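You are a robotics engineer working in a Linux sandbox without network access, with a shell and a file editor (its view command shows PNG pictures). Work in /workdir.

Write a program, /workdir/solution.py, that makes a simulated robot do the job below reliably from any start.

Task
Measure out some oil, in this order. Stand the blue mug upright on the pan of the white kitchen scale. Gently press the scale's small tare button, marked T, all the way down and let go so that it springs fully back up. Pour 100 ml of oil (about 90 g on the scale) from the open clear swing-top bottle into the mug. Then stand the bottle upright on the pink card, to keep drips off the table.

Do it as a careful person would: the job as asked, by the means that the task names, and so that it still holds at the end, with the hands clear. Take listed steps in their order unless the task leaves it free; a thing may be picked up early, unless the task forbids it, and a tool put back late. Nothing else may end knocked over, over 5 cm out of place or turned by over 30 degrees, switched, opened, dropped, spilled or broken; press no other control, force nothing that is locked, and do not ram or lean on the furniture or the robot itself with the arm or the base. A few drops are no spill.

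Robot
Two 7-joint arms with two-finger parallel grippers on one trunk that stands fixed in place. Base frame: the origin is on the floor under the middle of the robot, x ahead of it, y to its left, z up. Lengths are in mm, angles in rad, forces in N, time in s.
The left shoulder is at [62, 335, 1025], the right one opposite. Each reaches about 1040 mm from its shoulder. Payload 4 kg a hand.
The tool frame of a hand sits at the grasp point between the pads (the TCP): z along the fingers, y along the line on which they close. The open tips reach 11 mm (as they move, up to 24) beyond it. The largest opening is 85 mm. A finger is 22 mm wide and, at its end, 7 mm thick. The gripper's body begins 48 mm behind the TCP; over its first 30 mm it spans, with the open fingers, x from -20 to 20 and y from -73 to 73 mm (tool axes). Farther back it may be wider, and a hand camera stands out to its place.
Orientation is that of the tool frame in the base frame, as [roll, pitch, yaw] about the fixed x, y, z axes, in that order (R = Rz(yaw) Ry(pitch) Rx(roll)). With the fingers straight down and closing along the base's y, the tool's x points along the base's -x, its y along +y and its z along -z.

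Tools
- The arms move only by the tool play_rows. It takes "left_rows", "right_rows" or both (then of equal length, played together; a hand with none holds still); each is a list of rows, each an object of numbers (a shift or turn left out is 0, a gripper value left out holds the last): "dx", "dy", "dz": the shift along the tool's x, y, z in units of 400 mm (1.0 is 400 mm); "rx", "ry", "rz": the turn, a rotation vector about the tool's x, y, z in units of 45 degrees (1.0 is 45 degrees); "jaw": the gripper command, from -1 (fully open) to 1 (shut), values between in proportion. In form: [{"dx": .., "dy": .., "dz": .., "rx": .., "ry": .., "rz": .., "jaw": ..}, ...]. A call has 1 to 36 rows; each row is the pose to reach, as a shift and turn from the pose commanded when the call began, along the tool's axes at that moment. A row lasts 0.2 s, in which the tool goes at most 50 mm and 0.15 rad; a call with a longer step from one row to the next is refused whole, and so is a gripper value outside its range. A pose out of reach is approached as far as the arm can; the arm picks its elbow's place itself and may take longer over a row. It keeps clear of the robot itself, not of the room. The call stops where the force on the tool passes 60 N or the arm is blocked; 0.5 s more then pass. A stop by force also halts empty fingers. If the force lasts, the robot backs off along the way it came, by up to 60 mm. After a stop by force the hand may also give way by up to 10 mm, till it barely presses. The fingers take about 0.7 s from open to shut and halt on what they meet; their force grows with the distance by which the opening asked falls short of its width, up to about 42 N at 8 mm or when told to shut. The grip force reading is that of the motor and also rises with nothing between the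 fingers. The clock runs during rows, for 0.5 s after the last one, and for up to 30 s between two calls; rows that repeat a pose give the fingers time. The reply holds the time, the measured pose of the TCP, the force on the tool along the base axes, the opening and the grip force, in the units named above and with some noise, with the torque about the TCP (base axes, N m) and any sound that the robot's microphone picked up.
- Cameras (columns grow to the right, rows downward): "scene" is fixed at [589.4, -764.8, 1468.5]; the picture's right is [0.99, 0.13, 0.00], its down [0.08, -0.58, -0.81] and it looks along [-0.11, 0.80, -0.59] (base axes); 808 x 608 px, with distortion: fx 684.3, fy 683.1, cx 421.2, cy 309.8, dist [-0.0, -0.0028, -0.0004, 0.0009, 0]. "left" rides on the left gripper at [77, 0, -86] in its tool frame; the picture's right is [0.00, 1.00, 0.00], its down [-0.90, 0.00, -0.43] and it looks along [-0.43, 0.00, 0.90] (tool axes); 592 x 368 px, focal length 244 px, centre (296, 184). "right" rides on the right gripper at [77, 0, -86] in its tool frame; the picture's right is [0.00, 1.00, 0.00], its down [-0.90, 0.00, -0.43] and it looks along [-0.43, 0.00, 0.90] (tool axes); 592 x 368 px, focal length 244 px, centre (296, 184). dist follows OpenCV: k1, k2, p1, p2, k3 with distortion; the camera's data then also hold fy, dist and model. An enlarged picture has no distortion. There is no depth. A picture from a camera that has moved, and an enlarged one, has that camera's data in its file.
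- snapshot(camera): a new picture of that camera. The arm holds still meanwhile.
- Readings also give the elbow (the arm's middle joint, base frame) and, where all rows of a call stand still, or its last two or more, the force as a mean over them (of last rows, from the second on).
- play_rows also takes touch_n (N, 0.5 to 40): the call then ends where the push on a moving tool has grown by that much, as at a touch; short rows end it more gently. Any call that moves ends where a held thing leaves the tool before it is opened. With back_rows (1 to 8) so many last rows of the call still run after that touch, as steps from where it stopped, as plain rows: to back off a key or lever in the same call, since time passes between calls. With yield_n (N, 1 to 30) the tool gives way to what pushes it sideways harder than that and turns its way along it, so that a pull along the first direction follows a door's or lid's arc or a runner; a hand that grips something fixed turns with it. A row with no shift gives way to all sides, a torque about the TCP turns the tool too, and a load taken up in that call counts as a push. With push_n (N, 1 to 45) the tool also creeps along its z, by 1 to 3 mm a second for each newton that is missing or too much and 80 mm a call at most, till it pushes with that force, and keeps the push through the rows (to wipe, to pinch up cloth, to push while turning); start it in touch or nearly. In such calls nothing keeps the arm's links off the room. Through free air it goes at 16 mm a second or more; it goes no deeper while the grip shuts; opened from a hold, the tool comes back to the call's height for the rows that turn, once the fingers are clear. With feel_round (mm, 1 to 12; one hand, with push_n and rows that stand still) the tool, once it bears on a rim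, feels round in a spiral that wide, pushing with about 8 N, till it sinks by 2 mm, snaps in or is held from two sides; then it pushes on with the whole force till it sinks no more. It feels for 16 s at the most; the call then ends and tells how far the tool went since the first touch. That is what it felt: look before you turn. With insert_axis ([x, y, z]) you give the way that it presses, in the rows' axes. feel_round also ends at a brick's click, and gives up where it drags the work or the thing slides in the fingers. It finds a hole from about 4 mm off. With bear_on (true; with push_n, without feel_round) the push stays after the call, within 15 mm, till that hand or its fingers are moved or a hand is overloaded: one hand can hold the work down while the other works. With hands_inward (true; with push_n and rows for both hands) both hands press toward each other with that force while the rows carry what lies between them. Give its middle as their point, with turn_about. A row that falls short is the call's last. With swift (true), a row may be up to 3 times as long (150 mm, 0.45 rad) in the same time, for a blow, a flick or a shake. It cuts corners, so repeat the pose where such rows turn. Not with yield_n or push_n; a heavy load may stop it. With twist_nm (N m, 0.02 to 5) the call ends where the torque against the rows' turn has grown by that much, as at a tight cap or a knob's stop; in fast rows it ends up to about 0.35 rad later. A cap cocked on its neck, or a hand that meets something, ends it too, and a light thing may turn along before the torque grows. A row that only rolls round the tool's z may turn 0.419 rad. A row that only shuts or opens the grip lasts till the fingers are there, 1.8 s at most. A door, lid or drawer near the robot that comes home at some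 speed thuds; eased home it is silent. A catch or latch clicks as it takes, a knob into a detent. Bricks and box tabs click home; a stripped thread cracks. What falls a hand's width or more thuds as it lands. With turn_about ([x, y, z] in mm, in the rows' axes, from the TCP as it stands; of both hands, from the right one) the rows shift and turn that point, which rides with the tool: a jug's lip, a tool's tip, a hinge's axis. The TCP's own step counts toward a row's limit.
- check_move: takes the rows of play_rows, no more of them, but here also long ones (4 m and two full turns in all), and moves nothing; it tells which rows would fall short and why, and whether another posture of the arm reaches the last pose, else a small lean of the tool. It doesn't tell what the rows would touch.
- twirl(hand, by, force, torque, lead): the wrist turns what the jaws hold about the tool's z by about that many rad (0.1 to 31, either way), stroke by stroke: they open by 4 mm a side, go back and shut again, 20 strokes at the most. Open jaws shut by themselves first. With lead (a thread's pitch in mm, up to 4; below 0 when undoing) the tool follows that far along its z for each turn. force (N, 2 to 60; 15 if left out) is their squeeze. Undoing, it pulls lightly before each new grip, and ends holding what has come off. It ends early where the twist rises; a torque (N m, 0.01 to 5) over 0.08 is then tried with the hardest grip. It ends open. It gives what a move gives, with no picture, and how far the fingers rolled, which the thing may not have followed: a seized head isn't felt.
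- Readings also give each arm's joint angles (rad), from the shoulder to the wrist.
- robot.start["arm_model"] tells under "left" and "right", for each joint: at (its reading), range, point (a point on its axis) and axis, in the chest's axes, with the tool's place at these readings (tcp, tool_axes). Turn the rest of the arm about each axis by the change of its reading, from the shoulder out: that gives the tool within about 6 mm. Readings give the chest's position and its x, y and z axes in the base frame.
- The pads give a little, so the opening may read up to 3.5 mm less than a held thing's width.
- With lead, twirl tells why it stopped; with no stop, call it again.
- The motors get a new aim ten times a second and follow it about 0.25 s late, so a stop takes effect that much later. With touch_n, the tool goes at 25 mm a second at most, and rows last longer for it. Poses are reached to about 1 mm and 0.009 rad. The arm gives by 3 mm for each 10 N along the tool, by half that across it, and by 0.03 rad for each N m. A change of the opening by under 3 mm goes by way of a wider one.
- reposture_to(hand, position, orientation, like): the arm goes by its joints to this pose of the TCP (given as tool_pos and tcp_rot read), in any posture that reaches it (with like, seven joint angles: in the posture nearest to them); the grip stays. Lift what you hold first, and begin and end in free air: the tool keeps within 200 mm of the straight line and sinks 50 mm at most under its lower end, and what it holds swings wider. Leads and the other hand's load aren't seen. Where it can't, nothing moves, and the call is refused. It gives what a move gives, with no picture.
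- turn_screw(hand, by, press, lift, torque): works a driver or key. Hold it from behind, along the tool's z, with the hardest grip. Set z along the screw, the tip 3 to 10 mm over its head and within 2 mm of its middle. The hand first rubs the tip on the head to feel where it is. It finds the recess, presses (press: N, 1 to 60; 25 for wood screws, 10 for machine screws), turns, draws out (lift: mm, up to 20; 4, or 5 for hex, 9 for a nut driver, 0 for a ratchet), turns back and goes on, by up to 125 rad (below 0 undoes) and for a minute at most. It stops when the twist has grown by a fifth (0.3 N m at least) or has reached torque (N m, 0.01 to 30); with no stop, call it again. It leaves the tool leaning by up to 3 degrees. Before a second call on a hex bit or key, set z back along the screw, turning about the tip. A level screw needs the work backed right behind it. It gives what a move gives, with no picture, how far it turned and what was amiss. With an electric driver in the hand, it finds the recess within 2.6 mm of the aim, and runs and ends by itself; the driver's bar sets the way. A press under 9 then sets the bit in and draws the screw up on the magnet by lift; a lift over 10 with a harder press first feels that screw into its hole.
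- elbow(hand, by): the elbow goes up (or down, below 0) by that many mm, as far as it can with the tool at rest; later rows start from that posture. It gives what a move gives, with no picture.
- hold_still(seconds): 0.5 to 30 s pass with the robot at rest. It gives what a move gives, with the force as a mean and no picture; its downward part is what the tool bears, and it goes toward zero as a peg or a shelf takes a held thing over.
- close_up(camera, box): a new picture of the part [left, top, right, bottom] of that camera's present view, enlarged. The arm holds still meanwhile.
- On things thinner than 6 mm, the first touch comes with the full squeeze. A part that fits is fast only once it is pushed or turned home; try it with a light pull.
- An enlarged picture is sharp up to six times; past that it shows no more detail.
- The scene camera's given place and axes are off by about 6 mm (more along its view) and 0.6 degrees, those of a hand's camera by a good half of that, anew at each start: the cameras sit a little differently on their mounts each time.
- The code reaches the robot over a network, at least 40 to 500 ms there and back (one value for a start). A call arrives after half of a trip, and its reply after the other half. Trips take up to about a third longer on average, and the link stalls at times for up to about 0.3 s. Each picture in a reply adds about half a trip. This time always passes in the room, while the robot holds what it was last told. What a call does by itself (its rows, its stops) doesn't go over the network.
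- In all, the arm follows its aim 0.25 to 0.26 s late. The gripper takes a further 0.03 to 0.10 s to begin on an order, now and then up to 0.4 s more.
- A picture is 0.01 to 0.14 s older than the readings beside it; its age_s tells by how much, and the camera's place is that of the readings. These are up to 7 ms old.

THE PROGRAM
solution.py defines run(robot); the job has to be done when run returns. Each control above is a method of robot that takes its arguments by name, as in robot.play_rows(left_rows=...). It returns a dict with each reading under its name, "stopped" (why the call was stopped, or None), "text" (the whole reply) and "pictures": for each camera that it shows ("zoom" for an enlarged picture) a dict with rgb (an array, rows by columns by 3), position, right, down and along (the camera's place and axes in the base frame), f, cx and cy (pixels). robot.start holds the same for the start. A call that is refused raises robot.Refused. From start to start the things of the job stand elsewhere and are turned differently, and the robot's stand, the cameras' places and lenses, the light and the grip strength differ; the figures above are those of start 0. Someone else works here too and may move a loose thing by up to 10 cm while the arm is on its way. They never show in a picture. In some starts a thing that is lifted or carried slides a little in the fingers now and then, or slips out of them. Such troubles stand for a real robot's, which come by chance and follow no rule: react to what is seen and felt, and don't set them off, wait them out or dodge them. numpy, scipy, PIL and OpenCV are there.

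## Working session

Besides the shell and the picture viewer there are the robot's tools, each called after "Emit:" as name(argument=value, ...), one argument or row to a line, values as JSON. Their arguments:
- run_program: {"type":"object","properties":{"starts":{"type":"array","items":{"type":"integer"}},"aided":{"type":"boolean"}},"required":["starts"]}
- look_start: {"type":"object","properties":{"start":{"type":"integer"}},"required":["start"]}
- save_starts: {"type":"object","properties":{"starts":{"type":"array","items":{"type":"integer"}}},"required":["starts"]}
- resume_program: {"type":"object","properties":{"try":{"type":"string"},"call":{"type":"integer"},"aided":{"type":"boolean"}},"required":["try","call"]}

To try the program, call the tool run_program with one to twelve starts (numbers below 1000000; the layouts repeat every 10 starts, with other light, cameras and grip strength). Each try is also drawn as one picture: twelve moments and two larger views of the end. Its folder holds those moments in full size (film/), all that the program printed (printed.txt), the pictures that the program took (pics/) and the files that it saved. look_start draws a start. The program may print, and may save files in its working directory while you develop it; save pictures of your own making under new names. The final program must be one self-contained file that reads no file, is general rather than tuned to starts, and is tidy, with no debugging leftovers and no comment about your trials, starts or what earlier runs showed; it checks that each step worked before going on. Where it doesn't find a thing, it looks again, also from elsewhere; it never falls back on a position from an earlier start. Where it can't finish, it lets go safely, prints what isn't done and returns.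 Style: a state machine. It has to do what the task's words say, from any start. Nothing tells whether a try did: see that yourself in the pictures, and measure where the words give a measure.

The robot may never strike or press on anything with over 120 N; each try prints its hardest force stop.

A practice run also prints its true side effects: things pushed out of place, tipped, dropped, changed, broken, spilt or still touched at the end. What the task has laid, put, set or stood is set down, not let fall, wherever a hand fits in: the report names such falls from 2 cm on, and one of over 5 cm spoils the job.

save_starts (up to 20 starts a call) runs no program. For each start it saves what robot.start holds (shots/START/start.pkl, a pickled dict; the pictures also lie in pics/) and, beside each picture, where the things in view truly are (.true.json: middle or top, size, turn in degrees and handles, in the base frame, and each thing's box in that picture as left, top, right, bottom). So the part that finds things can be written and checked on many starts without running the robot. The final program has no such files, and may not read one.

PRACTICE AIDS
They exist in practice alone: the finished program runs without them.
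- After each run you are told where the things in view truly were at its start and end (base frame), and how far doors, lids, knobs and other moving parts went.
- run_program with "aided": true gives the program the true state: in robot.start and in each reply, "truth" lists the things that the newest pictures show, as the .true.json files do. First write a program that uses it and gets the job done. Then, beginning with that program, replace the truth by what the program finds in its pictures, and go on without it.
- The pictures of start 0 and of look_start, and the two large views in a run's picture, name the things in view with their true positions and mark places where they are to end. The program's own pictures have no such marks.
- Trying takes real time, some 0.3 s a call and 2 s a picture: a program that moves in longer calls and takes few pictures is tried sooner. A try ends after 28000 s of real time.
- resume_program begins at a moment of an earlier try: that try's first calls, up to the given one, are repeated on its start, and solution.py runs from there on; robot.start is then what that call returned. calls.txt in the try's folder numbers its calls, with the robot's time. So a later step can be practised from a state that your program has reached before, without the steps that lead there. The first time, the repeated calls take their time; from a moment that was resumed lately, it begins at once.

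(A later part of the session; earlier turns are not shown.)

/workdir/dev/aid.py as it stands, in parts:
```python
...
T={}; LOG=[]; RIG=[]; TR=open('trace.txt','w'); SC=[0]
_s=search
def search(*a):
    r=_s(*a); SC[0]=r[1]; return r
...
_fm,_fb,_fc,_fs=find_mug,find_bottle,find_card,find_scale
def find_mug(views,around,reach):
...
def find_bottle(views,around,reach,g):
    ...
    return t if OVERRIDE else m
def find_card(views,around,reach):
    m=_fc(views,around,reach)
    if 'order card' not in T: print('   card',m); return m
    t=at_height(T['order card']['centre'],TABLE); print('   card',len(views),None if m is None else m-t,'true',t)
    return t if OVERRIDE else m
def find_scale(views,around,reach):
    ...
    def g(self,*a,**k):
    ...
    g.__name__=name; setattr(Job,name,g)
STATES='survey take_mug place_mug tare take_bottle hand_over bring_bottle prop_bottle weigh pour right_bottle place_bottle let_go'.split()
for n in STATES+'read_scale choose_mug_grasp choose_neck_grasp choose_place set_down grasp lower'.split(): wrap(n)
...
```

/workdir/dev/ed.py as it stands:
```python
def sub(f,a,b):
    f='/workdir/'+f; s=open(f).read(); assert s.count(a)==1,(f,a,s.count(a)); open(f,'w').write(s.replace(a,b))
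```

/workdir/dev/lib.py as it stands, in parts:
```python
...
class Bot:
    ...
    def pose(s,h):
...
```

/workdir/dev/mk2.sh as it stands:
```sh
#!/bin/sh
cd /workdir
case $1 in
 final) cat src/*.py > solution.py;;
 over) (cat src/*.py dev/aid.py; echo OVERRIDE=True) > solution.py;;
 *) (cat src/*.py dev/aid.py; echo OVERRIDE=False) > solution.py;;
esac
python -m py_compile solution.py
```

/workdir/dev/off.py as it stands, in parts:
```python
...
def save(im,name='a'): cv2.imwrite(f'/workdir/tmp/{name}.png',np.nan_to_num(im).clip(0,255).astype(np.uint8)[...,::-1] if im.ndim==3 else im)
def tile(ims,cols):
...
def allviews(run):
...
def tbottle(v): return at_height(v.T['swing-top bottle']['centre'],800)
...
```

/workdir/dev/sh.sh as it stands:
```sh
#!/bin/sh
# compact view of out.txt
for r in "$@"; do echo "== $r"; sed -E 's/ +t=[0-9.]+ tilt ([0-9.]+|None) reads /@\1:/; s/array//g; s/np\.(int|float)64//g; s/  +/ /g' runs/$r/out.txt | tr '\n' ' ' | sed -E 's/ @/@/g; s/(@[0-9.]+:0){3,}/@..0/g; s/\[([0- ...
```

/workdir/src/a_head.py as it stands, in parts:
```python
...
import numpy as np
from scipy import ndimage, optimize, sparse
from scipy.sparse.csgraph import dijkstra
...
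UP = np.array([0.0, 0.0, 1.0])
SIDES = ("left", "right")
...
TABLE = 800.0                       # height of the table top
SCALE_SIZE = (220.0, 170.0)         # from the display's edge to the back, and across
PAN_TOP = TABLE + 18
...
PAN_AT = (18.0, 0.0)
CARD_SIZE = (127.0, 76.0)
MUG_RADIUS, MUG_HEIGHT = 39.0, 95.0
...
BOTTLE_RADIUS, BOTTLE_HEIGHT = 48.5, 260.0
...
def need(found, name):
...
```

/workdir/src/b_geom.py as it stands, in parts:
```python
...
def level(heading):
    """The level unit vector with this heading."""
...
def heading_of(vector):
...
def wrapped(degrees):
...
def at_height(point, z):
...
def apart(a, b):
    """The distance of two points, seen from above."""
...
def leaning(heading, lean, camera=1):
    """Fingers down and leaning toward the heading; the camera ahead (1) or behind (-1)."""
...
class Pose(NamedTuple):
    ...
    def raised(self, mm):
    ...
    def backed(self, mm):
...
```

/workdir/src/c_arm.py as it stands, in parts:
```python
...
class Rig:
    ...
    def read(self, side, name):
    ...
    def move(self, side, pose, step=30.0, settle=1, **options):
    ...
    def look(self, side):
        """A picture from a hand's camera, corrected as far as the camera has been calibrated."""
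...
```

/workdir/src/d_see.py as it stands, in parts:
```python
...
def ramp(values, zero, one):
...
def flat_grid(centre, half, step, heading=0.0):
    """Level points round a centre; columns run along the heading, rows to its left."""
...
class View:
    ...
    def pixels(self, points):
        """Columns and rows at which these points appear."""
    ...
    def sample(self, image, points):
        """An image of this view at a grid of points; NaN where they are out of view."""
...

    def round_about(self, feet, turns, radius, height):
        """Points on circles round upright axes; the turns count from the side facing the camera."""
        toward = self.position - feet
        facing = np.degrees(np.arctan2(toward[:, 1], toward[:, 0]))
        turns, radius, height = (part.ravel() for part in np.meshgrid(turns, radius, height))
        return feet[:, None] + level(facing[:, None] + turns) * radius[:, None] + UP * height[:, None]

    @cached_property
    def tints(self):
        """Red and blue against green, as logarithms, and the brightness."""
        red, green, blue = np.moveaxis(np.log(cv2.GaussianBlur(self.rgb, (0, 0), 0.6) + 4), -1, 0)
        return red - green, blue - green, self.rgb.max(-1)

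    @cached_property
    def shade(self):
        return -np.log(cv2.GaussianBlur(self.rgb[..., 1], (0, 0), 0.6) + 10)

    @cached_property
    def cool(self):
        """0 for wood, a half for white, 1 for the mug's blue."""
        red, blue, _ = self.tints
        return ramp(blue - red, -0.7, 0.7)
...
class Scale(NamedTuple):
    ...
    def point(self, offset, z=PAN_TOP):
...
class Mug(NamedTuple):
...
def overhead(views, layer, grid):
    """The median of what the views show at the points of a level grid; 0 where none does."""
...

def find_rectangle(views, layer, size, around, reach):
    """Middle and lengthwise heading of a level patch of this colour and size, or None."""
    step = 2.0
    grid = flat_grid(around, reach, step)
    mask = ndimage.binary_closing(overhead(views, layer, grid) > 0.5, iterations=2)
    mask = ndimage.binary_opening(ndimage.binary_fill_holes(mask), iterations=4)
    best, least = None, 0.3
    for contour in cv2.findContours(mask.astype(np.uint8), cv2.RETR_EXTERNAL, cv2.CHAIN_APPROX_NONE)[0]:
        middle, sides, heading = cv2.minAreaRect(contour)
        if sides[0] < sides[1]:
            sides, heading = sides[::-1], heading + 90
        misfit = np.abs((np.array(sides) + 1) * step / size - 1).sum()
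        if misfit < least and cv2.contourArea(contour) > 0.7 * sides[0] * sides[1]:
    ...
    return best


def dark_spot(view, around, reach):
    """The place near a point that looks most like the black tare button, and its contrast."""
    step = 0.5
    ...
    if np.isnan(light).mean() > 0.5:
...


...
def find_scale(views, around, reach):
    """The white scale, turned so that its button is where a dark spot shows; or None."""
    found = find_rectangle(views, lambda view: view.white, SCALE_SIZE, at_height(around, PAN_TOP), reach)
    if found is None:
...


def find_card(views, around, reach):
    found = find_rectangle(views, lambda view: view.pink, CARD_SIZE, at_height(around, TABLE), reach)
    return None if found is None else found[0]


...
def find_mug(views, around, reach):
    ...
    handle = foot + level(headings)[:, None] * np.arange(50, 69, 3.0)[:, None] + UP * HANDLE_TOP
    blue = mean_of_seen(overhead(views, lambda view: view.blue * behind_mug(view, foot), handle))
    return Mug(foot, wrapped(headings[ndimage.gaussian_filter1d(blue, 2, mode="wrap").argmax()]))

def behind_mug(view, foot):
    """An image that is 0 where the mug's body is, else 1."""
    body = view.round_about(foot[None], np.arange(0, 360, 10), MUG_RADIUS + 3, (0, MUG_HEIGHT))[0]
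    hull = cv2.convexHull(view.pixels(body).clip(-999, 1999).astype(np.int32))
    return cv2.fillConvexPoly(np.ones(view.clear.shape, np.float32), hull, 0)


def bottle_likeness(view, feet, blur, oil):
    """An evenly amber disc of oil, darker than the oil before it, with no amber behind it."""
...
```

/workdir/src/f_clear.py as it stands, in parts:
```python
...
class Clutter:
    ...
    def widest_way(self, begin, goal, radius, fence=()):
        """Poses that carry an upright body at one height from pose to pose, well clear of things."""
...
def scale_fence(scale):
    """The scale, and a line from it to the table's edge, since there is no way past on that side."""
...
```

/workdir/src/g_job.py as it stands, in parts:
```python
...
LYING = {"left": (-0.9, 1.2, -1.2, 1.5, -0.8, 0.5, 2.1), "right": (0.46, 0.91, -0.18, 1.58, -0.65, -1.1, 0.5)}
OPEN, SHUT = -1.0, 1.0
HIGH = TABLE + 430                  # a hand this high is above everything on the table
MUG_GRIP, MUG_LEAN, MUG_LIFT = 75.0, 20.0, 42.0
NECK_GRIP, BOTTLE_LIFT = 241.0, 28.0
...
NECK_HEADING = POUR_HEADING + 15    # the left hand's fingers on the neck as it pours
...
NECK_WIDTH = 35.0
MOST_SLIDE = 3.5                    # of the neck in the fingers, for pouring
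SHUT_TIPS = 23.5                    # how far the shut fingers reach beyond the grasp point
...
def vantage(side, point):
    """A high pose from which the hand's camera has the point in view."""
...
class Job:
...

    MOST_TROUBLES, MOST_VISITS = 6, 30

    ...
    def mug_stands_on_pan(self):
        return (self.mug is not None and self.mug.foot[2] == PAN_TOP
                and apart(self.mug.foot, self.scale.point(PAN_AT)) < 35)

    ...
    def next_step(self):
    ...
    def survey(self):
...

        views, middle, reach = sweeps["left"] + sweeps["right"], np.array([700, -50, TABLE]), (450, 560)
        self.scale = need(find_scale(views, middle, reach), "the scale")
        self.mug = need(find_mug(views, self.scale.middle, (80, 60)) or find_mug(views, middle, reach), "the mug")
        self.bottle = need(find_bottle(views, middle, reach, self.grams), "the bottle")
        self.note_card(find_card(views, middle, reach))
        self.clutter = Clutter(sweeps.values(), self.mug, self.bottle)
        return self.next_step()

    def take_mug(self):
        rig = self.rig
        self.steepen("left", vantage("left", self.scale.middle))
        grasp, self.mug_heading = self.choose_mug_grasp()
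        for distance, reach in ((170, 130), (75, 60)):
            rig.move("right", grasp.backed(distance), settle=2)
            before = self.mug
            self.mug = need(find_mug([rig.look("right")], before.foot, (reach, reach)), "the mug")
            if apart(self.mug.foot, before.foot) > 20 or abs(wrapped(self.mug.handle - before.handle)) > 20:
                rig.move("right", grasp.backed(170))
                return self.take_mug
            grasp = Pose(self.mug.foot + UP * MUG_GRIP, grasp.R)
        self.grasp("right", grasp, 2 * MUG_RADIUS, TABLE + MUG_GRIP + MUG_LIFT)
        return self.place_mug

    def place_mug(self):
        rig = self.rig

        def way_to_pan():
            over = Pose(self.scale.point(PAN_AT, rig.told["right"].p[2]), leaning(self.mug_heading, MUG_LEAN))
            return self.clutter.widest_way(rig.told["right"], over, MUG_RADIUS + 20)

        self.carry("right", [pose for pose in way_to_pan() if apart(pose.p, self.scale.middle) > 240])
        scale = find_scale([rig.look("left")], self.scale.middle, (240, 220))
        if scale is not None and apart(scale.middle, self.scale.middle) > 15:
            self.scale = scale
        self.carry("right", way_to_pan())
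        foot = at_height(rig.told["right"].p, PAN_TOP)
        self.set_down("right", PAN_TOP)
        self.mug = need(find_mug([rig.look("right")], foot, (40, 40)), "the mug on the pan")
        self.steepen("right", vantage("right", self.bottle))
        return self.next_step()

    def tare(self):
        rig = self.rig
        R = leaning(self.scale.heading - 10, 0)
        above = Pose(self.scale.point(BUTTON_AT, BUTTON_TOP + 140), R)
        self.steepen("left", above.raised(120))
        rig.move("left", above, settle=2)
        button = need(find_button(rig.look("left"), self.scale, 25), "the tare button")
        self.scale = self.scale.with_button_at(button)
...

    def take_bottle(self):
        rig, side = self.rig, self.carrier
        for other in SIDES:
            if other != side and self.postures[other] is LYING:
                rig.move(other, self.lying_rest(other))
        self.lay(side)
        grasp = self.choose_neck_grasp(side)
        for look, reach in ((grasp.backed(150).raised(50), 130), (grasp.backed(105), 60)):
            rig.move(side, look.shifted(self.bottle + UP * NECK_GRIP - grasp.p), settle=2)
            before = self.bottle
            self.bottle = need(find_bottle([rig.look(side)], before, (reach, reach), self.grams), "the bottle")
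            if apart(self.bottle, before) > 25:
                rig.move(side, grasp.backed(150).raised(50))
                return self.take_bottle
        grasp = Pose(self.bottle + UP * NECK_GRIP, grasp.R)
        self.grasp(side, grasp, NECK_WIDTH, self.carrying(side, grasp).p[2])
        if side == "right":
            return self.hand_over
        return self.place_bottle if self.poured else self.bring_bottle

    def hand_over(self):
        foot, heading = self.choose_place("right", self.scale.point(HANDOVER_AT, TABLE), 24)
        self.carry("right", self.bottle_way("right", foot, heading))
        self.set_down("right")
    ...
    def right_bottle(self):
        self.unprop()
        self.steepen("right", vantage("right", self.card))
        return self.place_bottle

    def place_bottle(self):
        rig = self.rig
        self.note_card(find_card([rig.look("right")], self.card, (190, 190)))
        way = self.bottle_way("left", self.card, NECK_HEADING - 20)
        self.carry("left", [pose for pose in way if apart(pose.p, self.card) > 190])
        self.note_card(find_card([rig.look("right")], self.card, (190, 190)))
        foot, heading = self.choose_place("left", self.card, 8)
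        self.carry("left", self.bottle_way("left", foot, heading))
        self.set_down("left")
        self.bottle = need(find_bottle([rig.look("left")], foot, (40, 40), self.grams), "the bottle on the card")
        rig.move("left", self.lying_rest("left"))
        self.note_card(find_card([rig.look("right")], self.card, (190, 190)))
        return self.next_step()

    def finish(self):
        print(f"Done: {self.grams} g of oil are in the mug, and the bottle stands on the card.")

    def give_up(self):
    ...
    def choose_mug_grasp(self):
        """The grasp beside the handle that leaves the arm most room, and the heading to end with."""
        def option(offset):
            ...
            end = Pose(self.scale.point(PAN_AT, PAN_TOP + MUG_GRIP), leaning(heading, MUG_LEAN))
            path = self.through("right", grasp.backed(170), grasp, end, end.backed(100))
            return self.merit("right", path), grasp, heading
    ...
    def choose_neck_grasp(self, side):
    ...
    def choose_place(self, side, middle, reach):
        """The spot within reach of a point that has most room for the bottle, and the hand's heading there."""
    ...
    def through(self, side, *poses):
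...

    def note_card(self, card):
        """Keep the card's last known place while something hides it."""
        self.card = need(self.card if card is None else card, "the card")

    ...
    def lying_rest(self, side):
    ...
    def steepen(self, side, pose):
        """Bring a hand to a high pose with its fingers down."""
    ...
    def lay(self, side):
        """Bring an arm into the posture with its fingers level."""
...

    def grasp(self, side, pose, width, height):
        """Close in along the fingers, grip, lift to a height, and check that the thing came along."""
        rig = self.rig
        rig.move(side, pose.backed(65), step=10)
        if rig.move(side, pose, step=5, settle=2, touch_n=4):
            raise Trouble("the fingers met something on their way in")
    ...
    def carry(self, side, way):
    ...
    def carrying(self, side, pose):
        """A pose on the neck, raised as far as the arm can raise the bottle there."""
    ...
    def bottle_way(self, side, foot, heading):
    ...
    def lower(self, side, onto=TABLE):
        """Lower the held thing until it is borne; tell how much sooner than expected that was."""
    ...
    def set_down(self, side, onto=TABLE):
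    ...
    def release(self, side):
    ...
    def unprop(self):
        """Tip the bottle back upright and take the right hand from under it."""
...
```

```bash
cd /workdir && dev/sh.sh 022_start53 | tail -3; cat > dev/mslide.py <<'E'
import re,sys
for r in sys.argv[1:]:
    o=[]
    for l in open(f'runs/{r}/trace.txt'):
        t=float(l.split()[0]); b=re.search(r'U([-\d.]+),(\S+)',l)
        m=re.findall(r'right p\[ *([-\d.]+) +([-\d.]+) +([-\d.]+) *\] F\[([^\]]*)\].*?w([\d.]+) g([\d.]+)',l)
        if m and b and float(m[0][5])>12 and float(m[0][2])<990:
            x=m[0]; o.append(f"{t}:z{float(x[2]):.0f},w{x[4]},s{float(x[2])-float(b[1])-75:.0f},t{b[2]}")
    print('==',r,' '.join(o))
E
python dev/mslide.py 022_start53
```

```text
[0] survey  cal [ 1. 1.4 -1. ] [0.9 1. 1.1]  cal [-1.8 0. 10. ] [1. 1. 1.1]  scale 14 (([-1., -3., 0.]), 0.0) true [600. 100. 818.]  mug 14 None 0.0 true [ 482. -202.2 800. ] 115.0  mug 14 (([-1., -1., 0.]), -1) 0.99 true [ 482. -202.2 800. ] 115.0  bottle 14 [-2.7 -2.6 0. ] 0.85 true [ 934. -161. 800.] 0  card 14 [ 0. -2. 0.] true [720. -70. 800.] 
[36] take_mug  merits [-2.87, -2.87, -2.87, -2.87, -2.87, 1.0, -2.87, 1.0]  choose_mug_grasp [-91, (80)]  mug 1 (([-1.8, 0.7, 0. ]), -1) 1.0 true [ 482. -202.2 800. ] 115.0  mug 1 (([-1.8, 1.3, 0. ]), -1) 1.0 true [ 482. -202.2 800. ] 115.0 
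[73] place_mug  scale 1 (([-1., 0., 0.]), 0.0) true [600. 100. 818.]  slid 13.0  mug 1 (([ 1. , -0.3, 0. ]), -2) 0.83 true [616.4 104.2 818. ] -73.0 
== 022_start53 66.8:z876,w77.3,s1,t0 68.2:z900,w77.3,s1,t0 69.6:z917,w77.3,s1,t0 70.9:z917,w77.3,s1,t0 71.7:z917,w77.3,s1,t0 73.1:z917,w77.3,s1,t0 75.3:z917,w77.3,s1,t0 76.7:z916,w77.3,s11,t3 78.0:z916,w77.3,s11,t3 80.3:z916,w77.3,s11,t3 81.7:z916,w77.3,s11,t3 83.1:z916,w77.3,s11,t3 84.6:z916,w77.3,s11,t3 86.0:z918,w77.3,s11,t3 87.3:z918,w77.3,s12,t4 88.7:z917,w77.6,s16,t5 90.1:z917,w77.6,s18,t5 91.4:z917,w77.6,s17,t5 92.8:z917,w77.6,s18,t5 94.2:z909,w77.6,s18,t5 95.5:z906,w77.6,s18,t5 96.5:z906,w77.6,s18,t5 97.8:z906,w77.6,s18,t5
```

```bash
cd /workdir && python - <<'E'
exec(open('/workdir/dev/ed.py').read())
f='src/d_see.py'
sub(f,'''    @cached_property
    def green(self):''','''    @cached_property
    def wood(self):
        red, blue, light = self.tints
        return ramp(red + 0.3 * blue, 0.22, 0.14) * ramp(blue, -0.15, -0.28) * ramp(light, 70, 110)

    @cached_property
    def green(self):''')
sub(f,'''def find_card(views, around, reach):
    found = find_rectangle(views, lambda view: view.pink, CARD_SIZE, at_height(around, TABLE), reach)
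    return None if found is None else found[0]
''','''def find_card(views, around, reach, share):
    """The middle of the card, if this share of it shows; where that is open, the nearest to the point."""
    step = 3.0
    grid = flat_grid(at_height(around, TABLE), reach, step)
    evidence = overhead(views, lambda view: view.pink - view.wood, grid)
    spots = flat_grid(np.zeros(3), (75, 75), step)
    shapes = [(np.abs(spots @ level(np.array([heading, heading + 90])).T) < np.array(CARD_SIZE) / 2).all(-1)
              for heading in range(0, 180, 6)]
    fit = np.max([cv2.filter2D(evidence, -1, shape / shape.sum()) for shape in shapes], 0)
    best = (fit - 0.1 * np.linalg.norm(grid - around, axis=-1) / max(reach)).argmax()
    SC[:]=[fit.flat[best]]
    return grid.reshape(-1, 3)[best] if fit.flat[best] > share else None
''')
E
cat > dev/t29.py <<'E'
SC=[0]
exec(open('/workdir/dev/off.py').read())
ims=[]
for run in sys.argv[1:]:
    V=allviews(run); C=at_height(V[13].T['order card']['centre'],800); o=[]
    t=time.time(); c=find_card(V[:14],np.array([700,-50,800.]),(450,560),0); o.append(f'survey {(c-C)[:2]} {SC[0]:.2f} {time.time()-t:.1f}s')
    last=max([i for i,v in enumerate(V) if v.kind=='close_up'] or [999])
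    for v in V[last+1:]:
        if v.side=='right':
            for off in ([0,0,0],[60,-40,0],[-50,50,0]):
                c=find_card([v],C+off,(190,190),-1); o.append(f'{(c-C)[:2]} {SC[0]:.2f}')
            o.append('|')
            G=flat_grid(C,(150,150),1.5); w=v
    if last<999:
        ims+= [w.sample(w.rgb,G)[::-1], np.dstack([w.sample(w.pink,G),w.sample(w.wood,G),0*G[...,0]])[::-1]*255]
    print(run[-2:],*o)
G=flat_grid(np.array([700,-50,800.]),(450,560),3.0)
save(tile(ims,4))
E
python dev/t29.py keep/021_start5[23579]
```

```text
52 survey [-1. -3.] 0.94 1.2s [-1. -4.] 0.92 [-1. -2.] 0.93 [-3. -2.] 0.92 | [-1. -4.] 0.92 [-1. -2.] 0.93 [-3. -2.] 0.93 | [-1. -1.] -0.05 [  92. -116.] 0.00 [-81. 124.] 0.01 |
53 survey [ 1. -3.] 0.96 1.3s
55 survey [ 0. -1.] 0.96 0.8s [-1. -1.] 0.95 [-1. -2.] 0.95 [ 0. -2.] 0.96 | [-1. -1.] 0.94 [-1. -2.] 0.94 [ 0. -2.] 0.95 | [41. 23.] 0.08 [41. 22.] 0.08 [39. 25.] 0.08 |
57 survey [3. 2.] 0.92 1.2s [2. 2.] 0.89 [2. 1.] 0.90 [3. 1.] 0.90 | [ 2. -1.] 0.91 [2. 1.] 0.91 [3. 1.] 0.91 | [ 2. -1.] 0.12 [2. 1.] 0.12 [0. 1.] 0.12 |
59 survey [-1. -3.] 0.98 1.0s [-1. -4.] 0.95 [-1. -2.] 0.96 [-3. -2.] 0.97 | [-4. -1.] 0.95 [-4. -2.] 0.96 [-3. -2.] 0.97 | [-1. -1.] 0.03 [-1. -2.] 0.03 [-6. 16.] 0.03 |
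```

View /workdir/tmp/a.png

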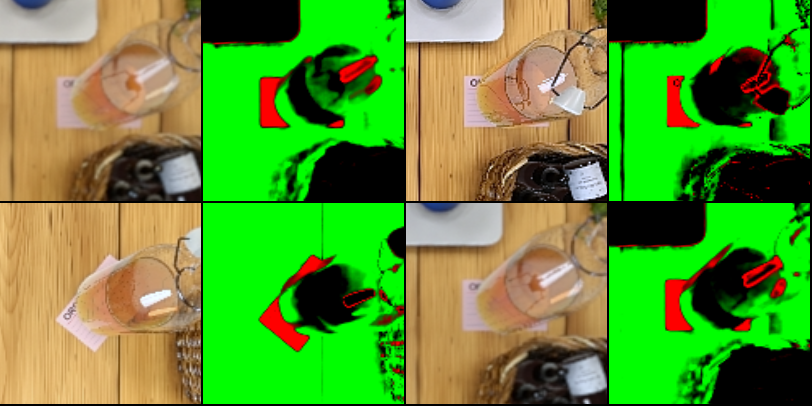

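```bash
cd /workdir && python - <<'E'
exec(open('/workdir/dev/ed.py').read())
f='src/d_see.py'
sub(f,'''    @cached_property
    def wood(self):
        red, blue, light = self.tints
        return ramp(red + 0.3 * blue, 0.22, 0.14) * ramp(blue, -0.15, -0.28) * ramp(light, 70, 110)

''','')
sub(f,'''def find_card(views, around, reach, share):
    """The middle of the card, if this share of it shows; where that is open, the nearest to the point."""
    step = 3.0
    grid = flat_grid(at_height(around, TABLE), reach, step)
    evidence = overhead(views, lambda view: view.pink - view.wood, grid)
''','''def find_card(views, around, reach, bottle):
    """The middle of the card, or None. The bottle may hide most of it; then the nearest fit counts."""
    step = 3.0
    grid = flat_grid(around, reach, step)
    evidence = overhead(views, lambda view: (2 * view.pink - 1) * view.beside(bottle, BOTTLE_RADIUS + 5, BOTTLE_HEIGHT),
                        grid)
''')
sub(f,"> share else None","> 0.1 else None")
sub(f,'''def behind_mug(view, foot):
    """An image that is 0 where the mug's body is, else 1."""
    body = view.round_about(foot[None], np.arange(0, 360, 10), MUG_RADIUS + 3, (0, MUG_HEIGHT))[0]
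    hull = cv2.convexHull(view.pixels(body).clip(-999, 1999).astype(np.int32))
    return cv2.fillConvexPoly(np.ones(view.clear.shape, np.float32), hull, 0)


''','')
sub(f,'''    @cached_property
    def tints(self):''','''    def beside(self, foot, radius, height):
        """An image that is 0 where an upright body shows, else 1."""
        body = self.round_about(foot[None], np.arange(0, 360, 10), radius, (0, height))[0]
        hull = cv2.convexHull(self.pixels(body).clip(-999, 1999).astype(np.int32))
        return cv2.fillConvexPoly(np.ones(self.clear.shape, np.float32), hull, 0)

    @cached_property
    def tints(self):''')
sub(f,"view.blue * behind_mug(view, foot), handle))","view.blue * view.beside(foot, MUG_RADIUS + 3, MUG_HEIGHT), handle))")
s=open('dev/t29.py').read()
s=s.replace("(450,560),0)","(450,560),tbottle(V[13]))").replace("c=find_card([v],C+off,(190,190),-1); o.append(f'{(c-C)[:2]} {SC[0]:.2f}')","c=find_card([v],C+off,(190,190),tbottle(v)); o.append(f'{None if c is None else (c-C)[:2]} {SC[0]:.2f}')").replace("w.sample(w.wood,G)","w.sample(w.beside(tbottle(w),53.5,260)*0.5,G)")
open('dev/t29.py','w').write(s)
E
python dev/t29.py keep/021_start5[23579]
```

```text
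52 survey [-1. -3.] 0.92 1.2s [-1. -4.] 0.88 [-1. -2.] 0.90 [-3. -2.] 0.89 | [-1. -4.] 0.89 [-1. -2.] 0.90 [ 0. -2.] 0.89 | [-1. -1.] 0.13 [-1. -2.] 0.13 [ 0. -2.] 0.13 |
53 survey [ 1. -3.] 0.95 1.1s
55 survey [ 0. -1.] 0.93 1.1s [-1. -1.] 0.91 [-1. -2.] 0.91 [ 0. -2.] 0.92 | [-1. -1.] 0.89 [-1. -2.] 0.90 [ 0. -2.] 0.91 | [ 2. -1.] 0.11 [ 2. -2.] 0.11 [ 0. -2.] 0.11 |
57 survey [ 0. -1.] 0.87 1.1s [2. 2.] 0.82 [2. 1.] 0.83 [3. 1.] 0.83 | [ 2. -1.] 0.85 [2. 1.] 0.85 [3. 1.] 0.85 | [ 2. -1.] 0.11 [ 5. -2.] 0.10 [3. 1.] 0.11 |
59 survey [-1. -3.] 0.97 1.1s [-1. -4.] 0.93 [-1. -2.] 0.95 [-3. -2.] 0.96 | [-4. -1.] 0.93 [-4. -2.] 0.95 [-3. -2.] 0.96 | [-1. -1.] 0.13 [-1. -2.] 0.13 [-3. -2.] 0.13 |
```

View /workdir/tmp/a.png

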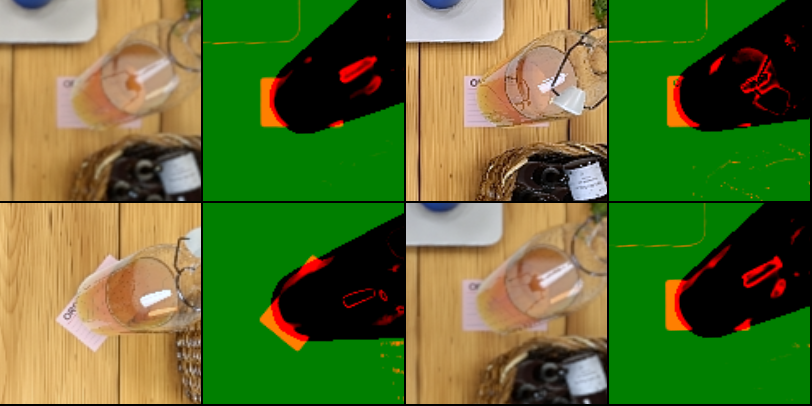

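```bash
cd /workdir && python - <<'E'
exec(open('/workdir/dev/ed.py').read())
f='src/d_see.py'
s=open(f).read()
a=s.index('def find_card('); b=s.index('def search(')
s=s[:a]+'''def find_card(views, around, reach, bottle):
    """The middle of the card, or None. The bottle may hide most of it; then the nearest fit counts."""
    def layer(view):
        return (2 * view.pink - 1) * view.beside(bottle, BOTTLE_RADIUS + 5, BOTTLE_HEIGHT)

    def fit(heading):
        sides = level(np.array([heading, heading + 90])).T
        out = (np.abs(flat_grid(np.zeros(3), (90, 90), step) @ sides) - np.array(CARD_SIZE) / 2).max(-1)
        card, margin = out < 0, (out > 6) & (out < 15)
        return (cv2.filter2D(pink, -1, card / card.sum())
                - cv2.filter2D(pink.clip(0), -1, 2 * margin / margin.sum()))

    step = 3.0
    grid = flat_grid(around, reach, step)
    pink = overhead(views, layer, grid)
    fits = np.max([fit(heading) for heading in range(0, 180, 6)], 0)
    best = (fits - 0.1 * np.linalg.norm(grid - around, axis=-1) / max(reach)).argmax()
    return grid.reshape(-1, 3)[best] if fits.flat[best] > 0.08 else None


'''+s[b:]
# the rectangle finder now serves the scale alone
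a=s.index('def find_rectangle('); b=s.index('def dark_spot(')
s=s[:a]+'''def scale_outline(views, around, reach):
    """Middle and lengthwise heading of a white rectangle as large as the scale, or None."""
    step = 2.0
    grid = flat_grid(at_height(around, PAN_TOP), reach, step)
    mask = ndimage.binary_closing(overhead(views, lambda view: view.white, grid) > 0.5, iterations=2)
    mask = ndimage.binary_opening(ndimage.binary_fill_holes(mask), iterations=4)
    best, least = None, 0.3
    for contour in cv2.findContours(mask.astype(np.uint8), cv2.RETR_EXTERNAL, cv2.CHAIN_APPROX_NONE)[0]:
        middle, sides, heading = cv2.minAreaRect(contour)
        if sides[0] < sides[1]:
            sides, heading = sides[::-1], heading + 90
        misfit = np.abs((np.array(sides) + 1) * step / SCALE_SIZE - 1).sum()
        if misfit < least and cv2.contourArea(contour) > 0.7 * sides[0] * sides[1]:
            best, least = (grid[0, 0] + np.array([*middle, 0]) * step, heading), misfit
    return best


'''+s[b:]
s=s.replace("find_rectangle(views, lambda view: view.white, SCALE_SIZE, at_height(around, PAN_TOP), reach)","scale_outline(views, around, reach)")
open(f,'w').write(s)

f='src/a_head.py'
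sub(f,"from scipy import ndimage, optimize, sparse","from scipy import ndimage, sparse")
f='src/g_job.py'
sub(f,'MUG_GRIP, MUG_LEAN, MUG_LIFT = 75.0, 20.0, 42.0','MUG_GRIP, MUG_LEAN, MUG_LIFT = 68.0, 20.0, 48.0\nBESIDE_PAN = (18.0, -148.0)         # from the scale\'s middle, where the mug is touched down')
sub(f,'HIGH = TABLE + 430 ','WORKPLACE = np.array([700.0, -50.0, TABLE]), (450, 560)     # the middle and reach of what the hands survey\nHIGH = TABLE + 430 ')
sub(f,'MOST_SLIDE = 3.5                    # of the neck in the fingers, for pouring','MOST_SLIDE = 3.5                    # in the fingers; after more than this a thing is gripped anew')
sub(f,'''        views, middle, reach = sweeps["left"] + sweeps["right"], np.array([700, -50, TABLE]), (450, 560)
        self.scale = need(find_scale(views, middle, reach), "the scale")
        self.mug = need(find_mug(views, self.scale.middle, (80, 60)) or find_mug(views, middle, reach), "the mug")
        self.bottle = need(find_bottle(views, middle, reach, self.grams), "the bottle")
        self.note_card(find_card(views, middle, reach))
''','''        views = sweeps["left"] + sweeps["right"]
        self.scale = need(find_scale(views, *WORKPLACE), "the scale")
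        self.mug = need(find_mug(views, self.scale.middle, (90, 70)) or find_mug(views, *WORKPLACE), "the mug")
        self.bottle = need(find_bottle(views, *WORKPLACE, self.grams), "the bottle")
        self.note_card(views)
''')
s=open(f).read()
a=s.index('    def take_mug('); b=s.index('    def tare(')
s=s[:a]+'''    def take_mug(self):
        """Look twice on the way to the mug, and begin anew if it has been moved."""
        rig = self.rig
        self.steepen("left", vantage("left", self.scale.middle))
        grasp, self.mug_heading = self.choose_mug_grasp()
        for distance, reach in ((177, 130), (82, 60)):
            rig.move("right", grasp.backed(distance), settle=2)
            before, mug = self.mug, find_mug([rig.look("right")], self.mug.foot, (reach, reach))
            self.mug = need(mug, "the mug") if reach > 100 else mug or before
            if mug is None or apart(mug.foot, before.foot) > 20 or abs(wrapped(mug.handle - before.handle)) > 20:
                rig.move("right", grasp.backed(177))
                return self.take_mug
            grasp = Pose(mug.foot + UP * MUG_GRIP, grasp.R)
        self.grasp("right", grasp, 2 * MUG_RADIUS, TABLE + MUG_GRIP + MUG_LIFT, touch=4)
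        return self.bring_mug

    def bring_mug(self):
        """Carry the mug beside the scale, and feel on the table whether it has slid in the fingers."""
        rig = self.rig
        self.note_scale()
        foot = self.scale.point(BESIDE_PAN, TABLE)
        goal = Pose(foot + UP * (MUG_GRIP + MUG_LIFT), leaning(self.mug_heading, MUG_LEAN))
        turn = self.mug_heading - heading_of(rig.told["right"].R[:, 2])
        self.carry("right", self.clutter.widest_way(rig.told["right"], goal, MUG_RADIUS + 15, scale_fence(self.scale)))
        self.mug = Mug(foot, wrapped(self.mug.handle + turn))
        if self.lower("right") > MOST_SLIDE:
            self.release("right")
            return self.take_mug
        return self.place_mug

    def place_mug(self):
        rig = self.rig
        self.note_scale()
        foot = self.scale.point(PAN_AT)
        for place in (self.mug.foot, foot):
            over = Pose(at_height(place, TABLE + MUG_GRIP + MUG_LIFT), rig.told["right"].R)
            rig.move("right", over, step=14, settle=2)
        self.set_down("right", PAN_TOP)
        self.mug = need(find_mug([rig.look("right")], foot, (40, 40)), "the mug on the pan")
        self.steepen("right", vantage("right", self.bottle))
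        return self.next_step()

'''+s[b:]
a=s.index('    def take_bottle('); b=s.index('    def hand_over(')
s=s[:a]+'''    def take_bottle(self):
        """Look twice on the way to the bottle, and begin anew if it has been moved."""
        rig, side = self.rig, self.carrier
        for other in SIDES:
            if other != side and self.postures[other] is LYING:
                rig.move(other, self.lying_rest(other))
        self.lay(side)
        grasp = self.choose_neck_grasp(side)
        for distance, height, reach in ((150, 50, 130), (105, 0, 60)):
            rig.move(side, grasp.backed(distance).raised(height), settle=2)
            before, bottle = self.bottle, find_bottle([rig.look(side)], self.bottle, (reach, reach), self.grams)
            if reach > 100 or bottle is not None:
                self.bottle = need(bottle, "the bottle")
            if bottle is None or apart(bottle, before) > 25:
                rig.move(side, grasp.backed(150).raised(50))
                return self.take_bottle
            grasp = Pose(bottle + UP * NECK_GRIP, grasp.R)
        self.grasp(side, grasp, NECK_WIDTH, self.carrying(side, grasp).p[2], touch=2)
        if side == "right":
            return self.hand_over
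        return self.place_bottle if self.poured else self.bring_bottle

'''+s[b:]
a=s.index('    def place_bottle('); b=s.index('    def finish(')
s=s[:a]+'''    def place_bottle(self):
        rig = self.rig
        self.steepen("right", vantage("right", self.card))
        self.note_card([rig.look("right")])
        way = self.bottle_way("left", self.card, NECK_HEADING - 20)
        self.carry("left", [pose for pose in way if apart(pose.p, self.card) > 170])
        self.bottle = at_height(rig.told["left"].p, TABLE)
        self.note_card([rig.look("right")])
        foot, heading = self.choose_place("left", self.card, 8)
        self.carry("left", self.bottle_way("left", foot, heading))
        self.set_down("left")
        self.bottle = need(find_bottle([rig.look("left")], foot, (40, 40), self.grams), "the bottle on the card")
        rig.move("left", self.lying_rest("left"))
        self.note_card([rig.look("right")])
        return self.next_step()

'''+s[b:]
open(f,'w').write(s)
sub(f,'''        self.unprop()
        self.steepen("right", vantage("right", self.card))
''','''        self.unprop()
''')
sub(f,'''    def note_card(self, card):
        """Keep the card's last known place while something hides it."""
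''','''    def note_scale(self):
        """Follow the scale if it has been moved."""
        scale = find_scale([self.rig.look("left")], self.scale.middle, (240, 220))
        if scale is not None and apart(scale.middle, self.scale.middle) > 15:
            self.scale = scale

    def note_card(self, views):
        """Find the card, or keep its last known place while something hides it."""
        around, reach = WORKPLACE if self.card is None else (self.card, (190, 190))
        card = find_card(views, around, reach, self.bottle)
''')
sub(f,"def grasp(self, side, pose, width, height):","def grasp(self, side, pose, width, height, touch):")
sub(f,"step=5, settle=2, touch_n=4):","step=5, settle=2, touch_n=touch):")
sub(f,"rig.move(side, pose.backed(65), step=10)","rig.move(side, pose.backed(80), step=10)")
sub(f,"self.through(\"right\", grasp.backed(170), grasp, end, end.backed(100))","self.through(\"right\", grasp.backed(177), grasp, end, end.backed(110))")
f='dev/aid.py'
sub(f,'''def find_card(views,around,reach):
    m=_fc(views,around,reach)''','''def find_card(views,around,reach,b):
    m=_fc(views,around,reach,b)''')
sub(f,"take_mug place_mug","take_mug bring_mug place_mug")
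E
dev/mk2.sh own; python dev/t29.py keep/021_start5[2579]
```

```text
52 survey [-1. -3.] 0.00 2.1s [-1. -4.] 0.00 [-1. -2.] 0.00 [-3. -2.] 0.00 | [-1. -4.] 0.00 [-1. -2.] 0.00 [ 0. -2.] 0.00 | [-1. -1.] 0.00 [-1. -2.] 0.00 [ 0. -2.] 0.00 |
55 survey [ 0. -1.] 0.00 1.9s [-1. -1.] 0.00 [-1. -2.] 0.00 [ 0. -2.] 0.00 | [-1. -1.] 0.00 [-1. -2.] 0.00 [ 0. -2.] 0.00 | [ 2. -1.] 0.00 [ 2. -2.] 0.00 [ 0. -2.] 0.00 |
57 survey [ 0. -1.] 0.00 1.9s [2. 2.] 0.00 [2. 1.] 0.00 [3. 1.] 0.00 | [ 2. -1.] 0.00 [2. 1.] 0.00 [3. 1.] 0.00 | [ 2. -1.] 0.00 [ 5. -2.] 0.00 [3. 1.] 0.00 |
59 survey [-1. -3.] 0.00 2.0s [-1. -4.] 0.00 [-1. -2.] 0.00 [-3. -2.] 0.00 | [-4. -1.] 0.00 [-4. -2.] 0.00 [-3. -2.] 0.00 | [-1. -1.] 0.00 [-1. -2.] 0.00 [-3. -2.] 0.00 |
```

```bash
cd /workdir && python - <<'E'
exec(open('/workdir/dev/ed.py').read())
f='src/g_job.py'
sub(f,'''        for distance, reach in ((177, 130), (82, 60)):
            rig.move("right", grasp.backed(distance), settle=2)
            before, mug = self.mug, find_mug([rig.look("right")], self.mug.foot, (reach, reach))
            self.mug = need(mug, "the mug") if reach > 100 else mug or before
            if mug is None or apart(mug.foot, before.foot) > 20 or abs(wrapped(mug.handle - before.handle)) > 20:
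                rig.move("right", grasp.backed(177))
                return self.take_mug
            grasp = Pose(mug.foot + UP * MUG_GRIP, grasp.R)
''','''        for distance in (177, 82):
            rig.move("right", grasp.backed(distance), settle=2)
            before = self.mug
            self.mug = need(find_mug([rig.look("right")], before.foot, NEARBY), "the mug")
            if apart(self.mug.foot, before.foot) > 20 or abs(wrapped(self.mug.handle - before.handle)) > 20:
                rig.move("right", grasp.backed(177))
                return self.take_mug
            grasp = Pose(self.mug.foot + UP * MUG_GRIP, grasp.R)
''')
sub(f,'''        for distance, height, reach in ((150, 50, 130), (105, 0, 60)):
            rig.move(side, grasp.backed(distance).raised(height), settle=2)
            before, bottle = self.bottle, find_bottle([rig.look(side)], self.bottle, (reach, reach), self.grams)
            if reach > 100 or bottle is not None:
                self.bottle = need(bottle, "the bottle")
            if bottle is None or apart(bottle, before) > 25:
                rig.move(side, grasp.backed(150).raised(50))
                return self.take_bottle
            grasp = Pose(bottle + UP * NECK_GRIP, grasp.R)
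''','''        for distance, height in ((150, 50), (105, 0)):
            rig.move(side, grasp.backed(distance).raised(height), settle=2)
            before = self.bottle
            self.bottle = need(find_bottle([rig.look(side)], before, NEARBY, self.grams), "the bottle")
            if apart(self.bottle, before) > 25:
                rig.move(side, grasp.backed(150).raised(50))
                return self.take_bottle
            grasp = Pose(self.bottle + UP * NECK_GRIP, grasp.R)
''')
sub(f,'HIGH = TABLE + 430 ','NEARBY = (120, 120)                 # how far to look for a thing that may have been moved\nHIGH = TABLE + 430 ')
sub(f,'MOST_TROUBLES, MOST_VISITS = 6, 30','MOST_TROUBLES, MOST_VISITS = 9, 30')
sub(f,'self.scale.point(PAN_AT)) < 35)','self.scale.point(PAN_AT)) < 30)')
E
dev/mk2.sh own
```

```text
(no output)
```

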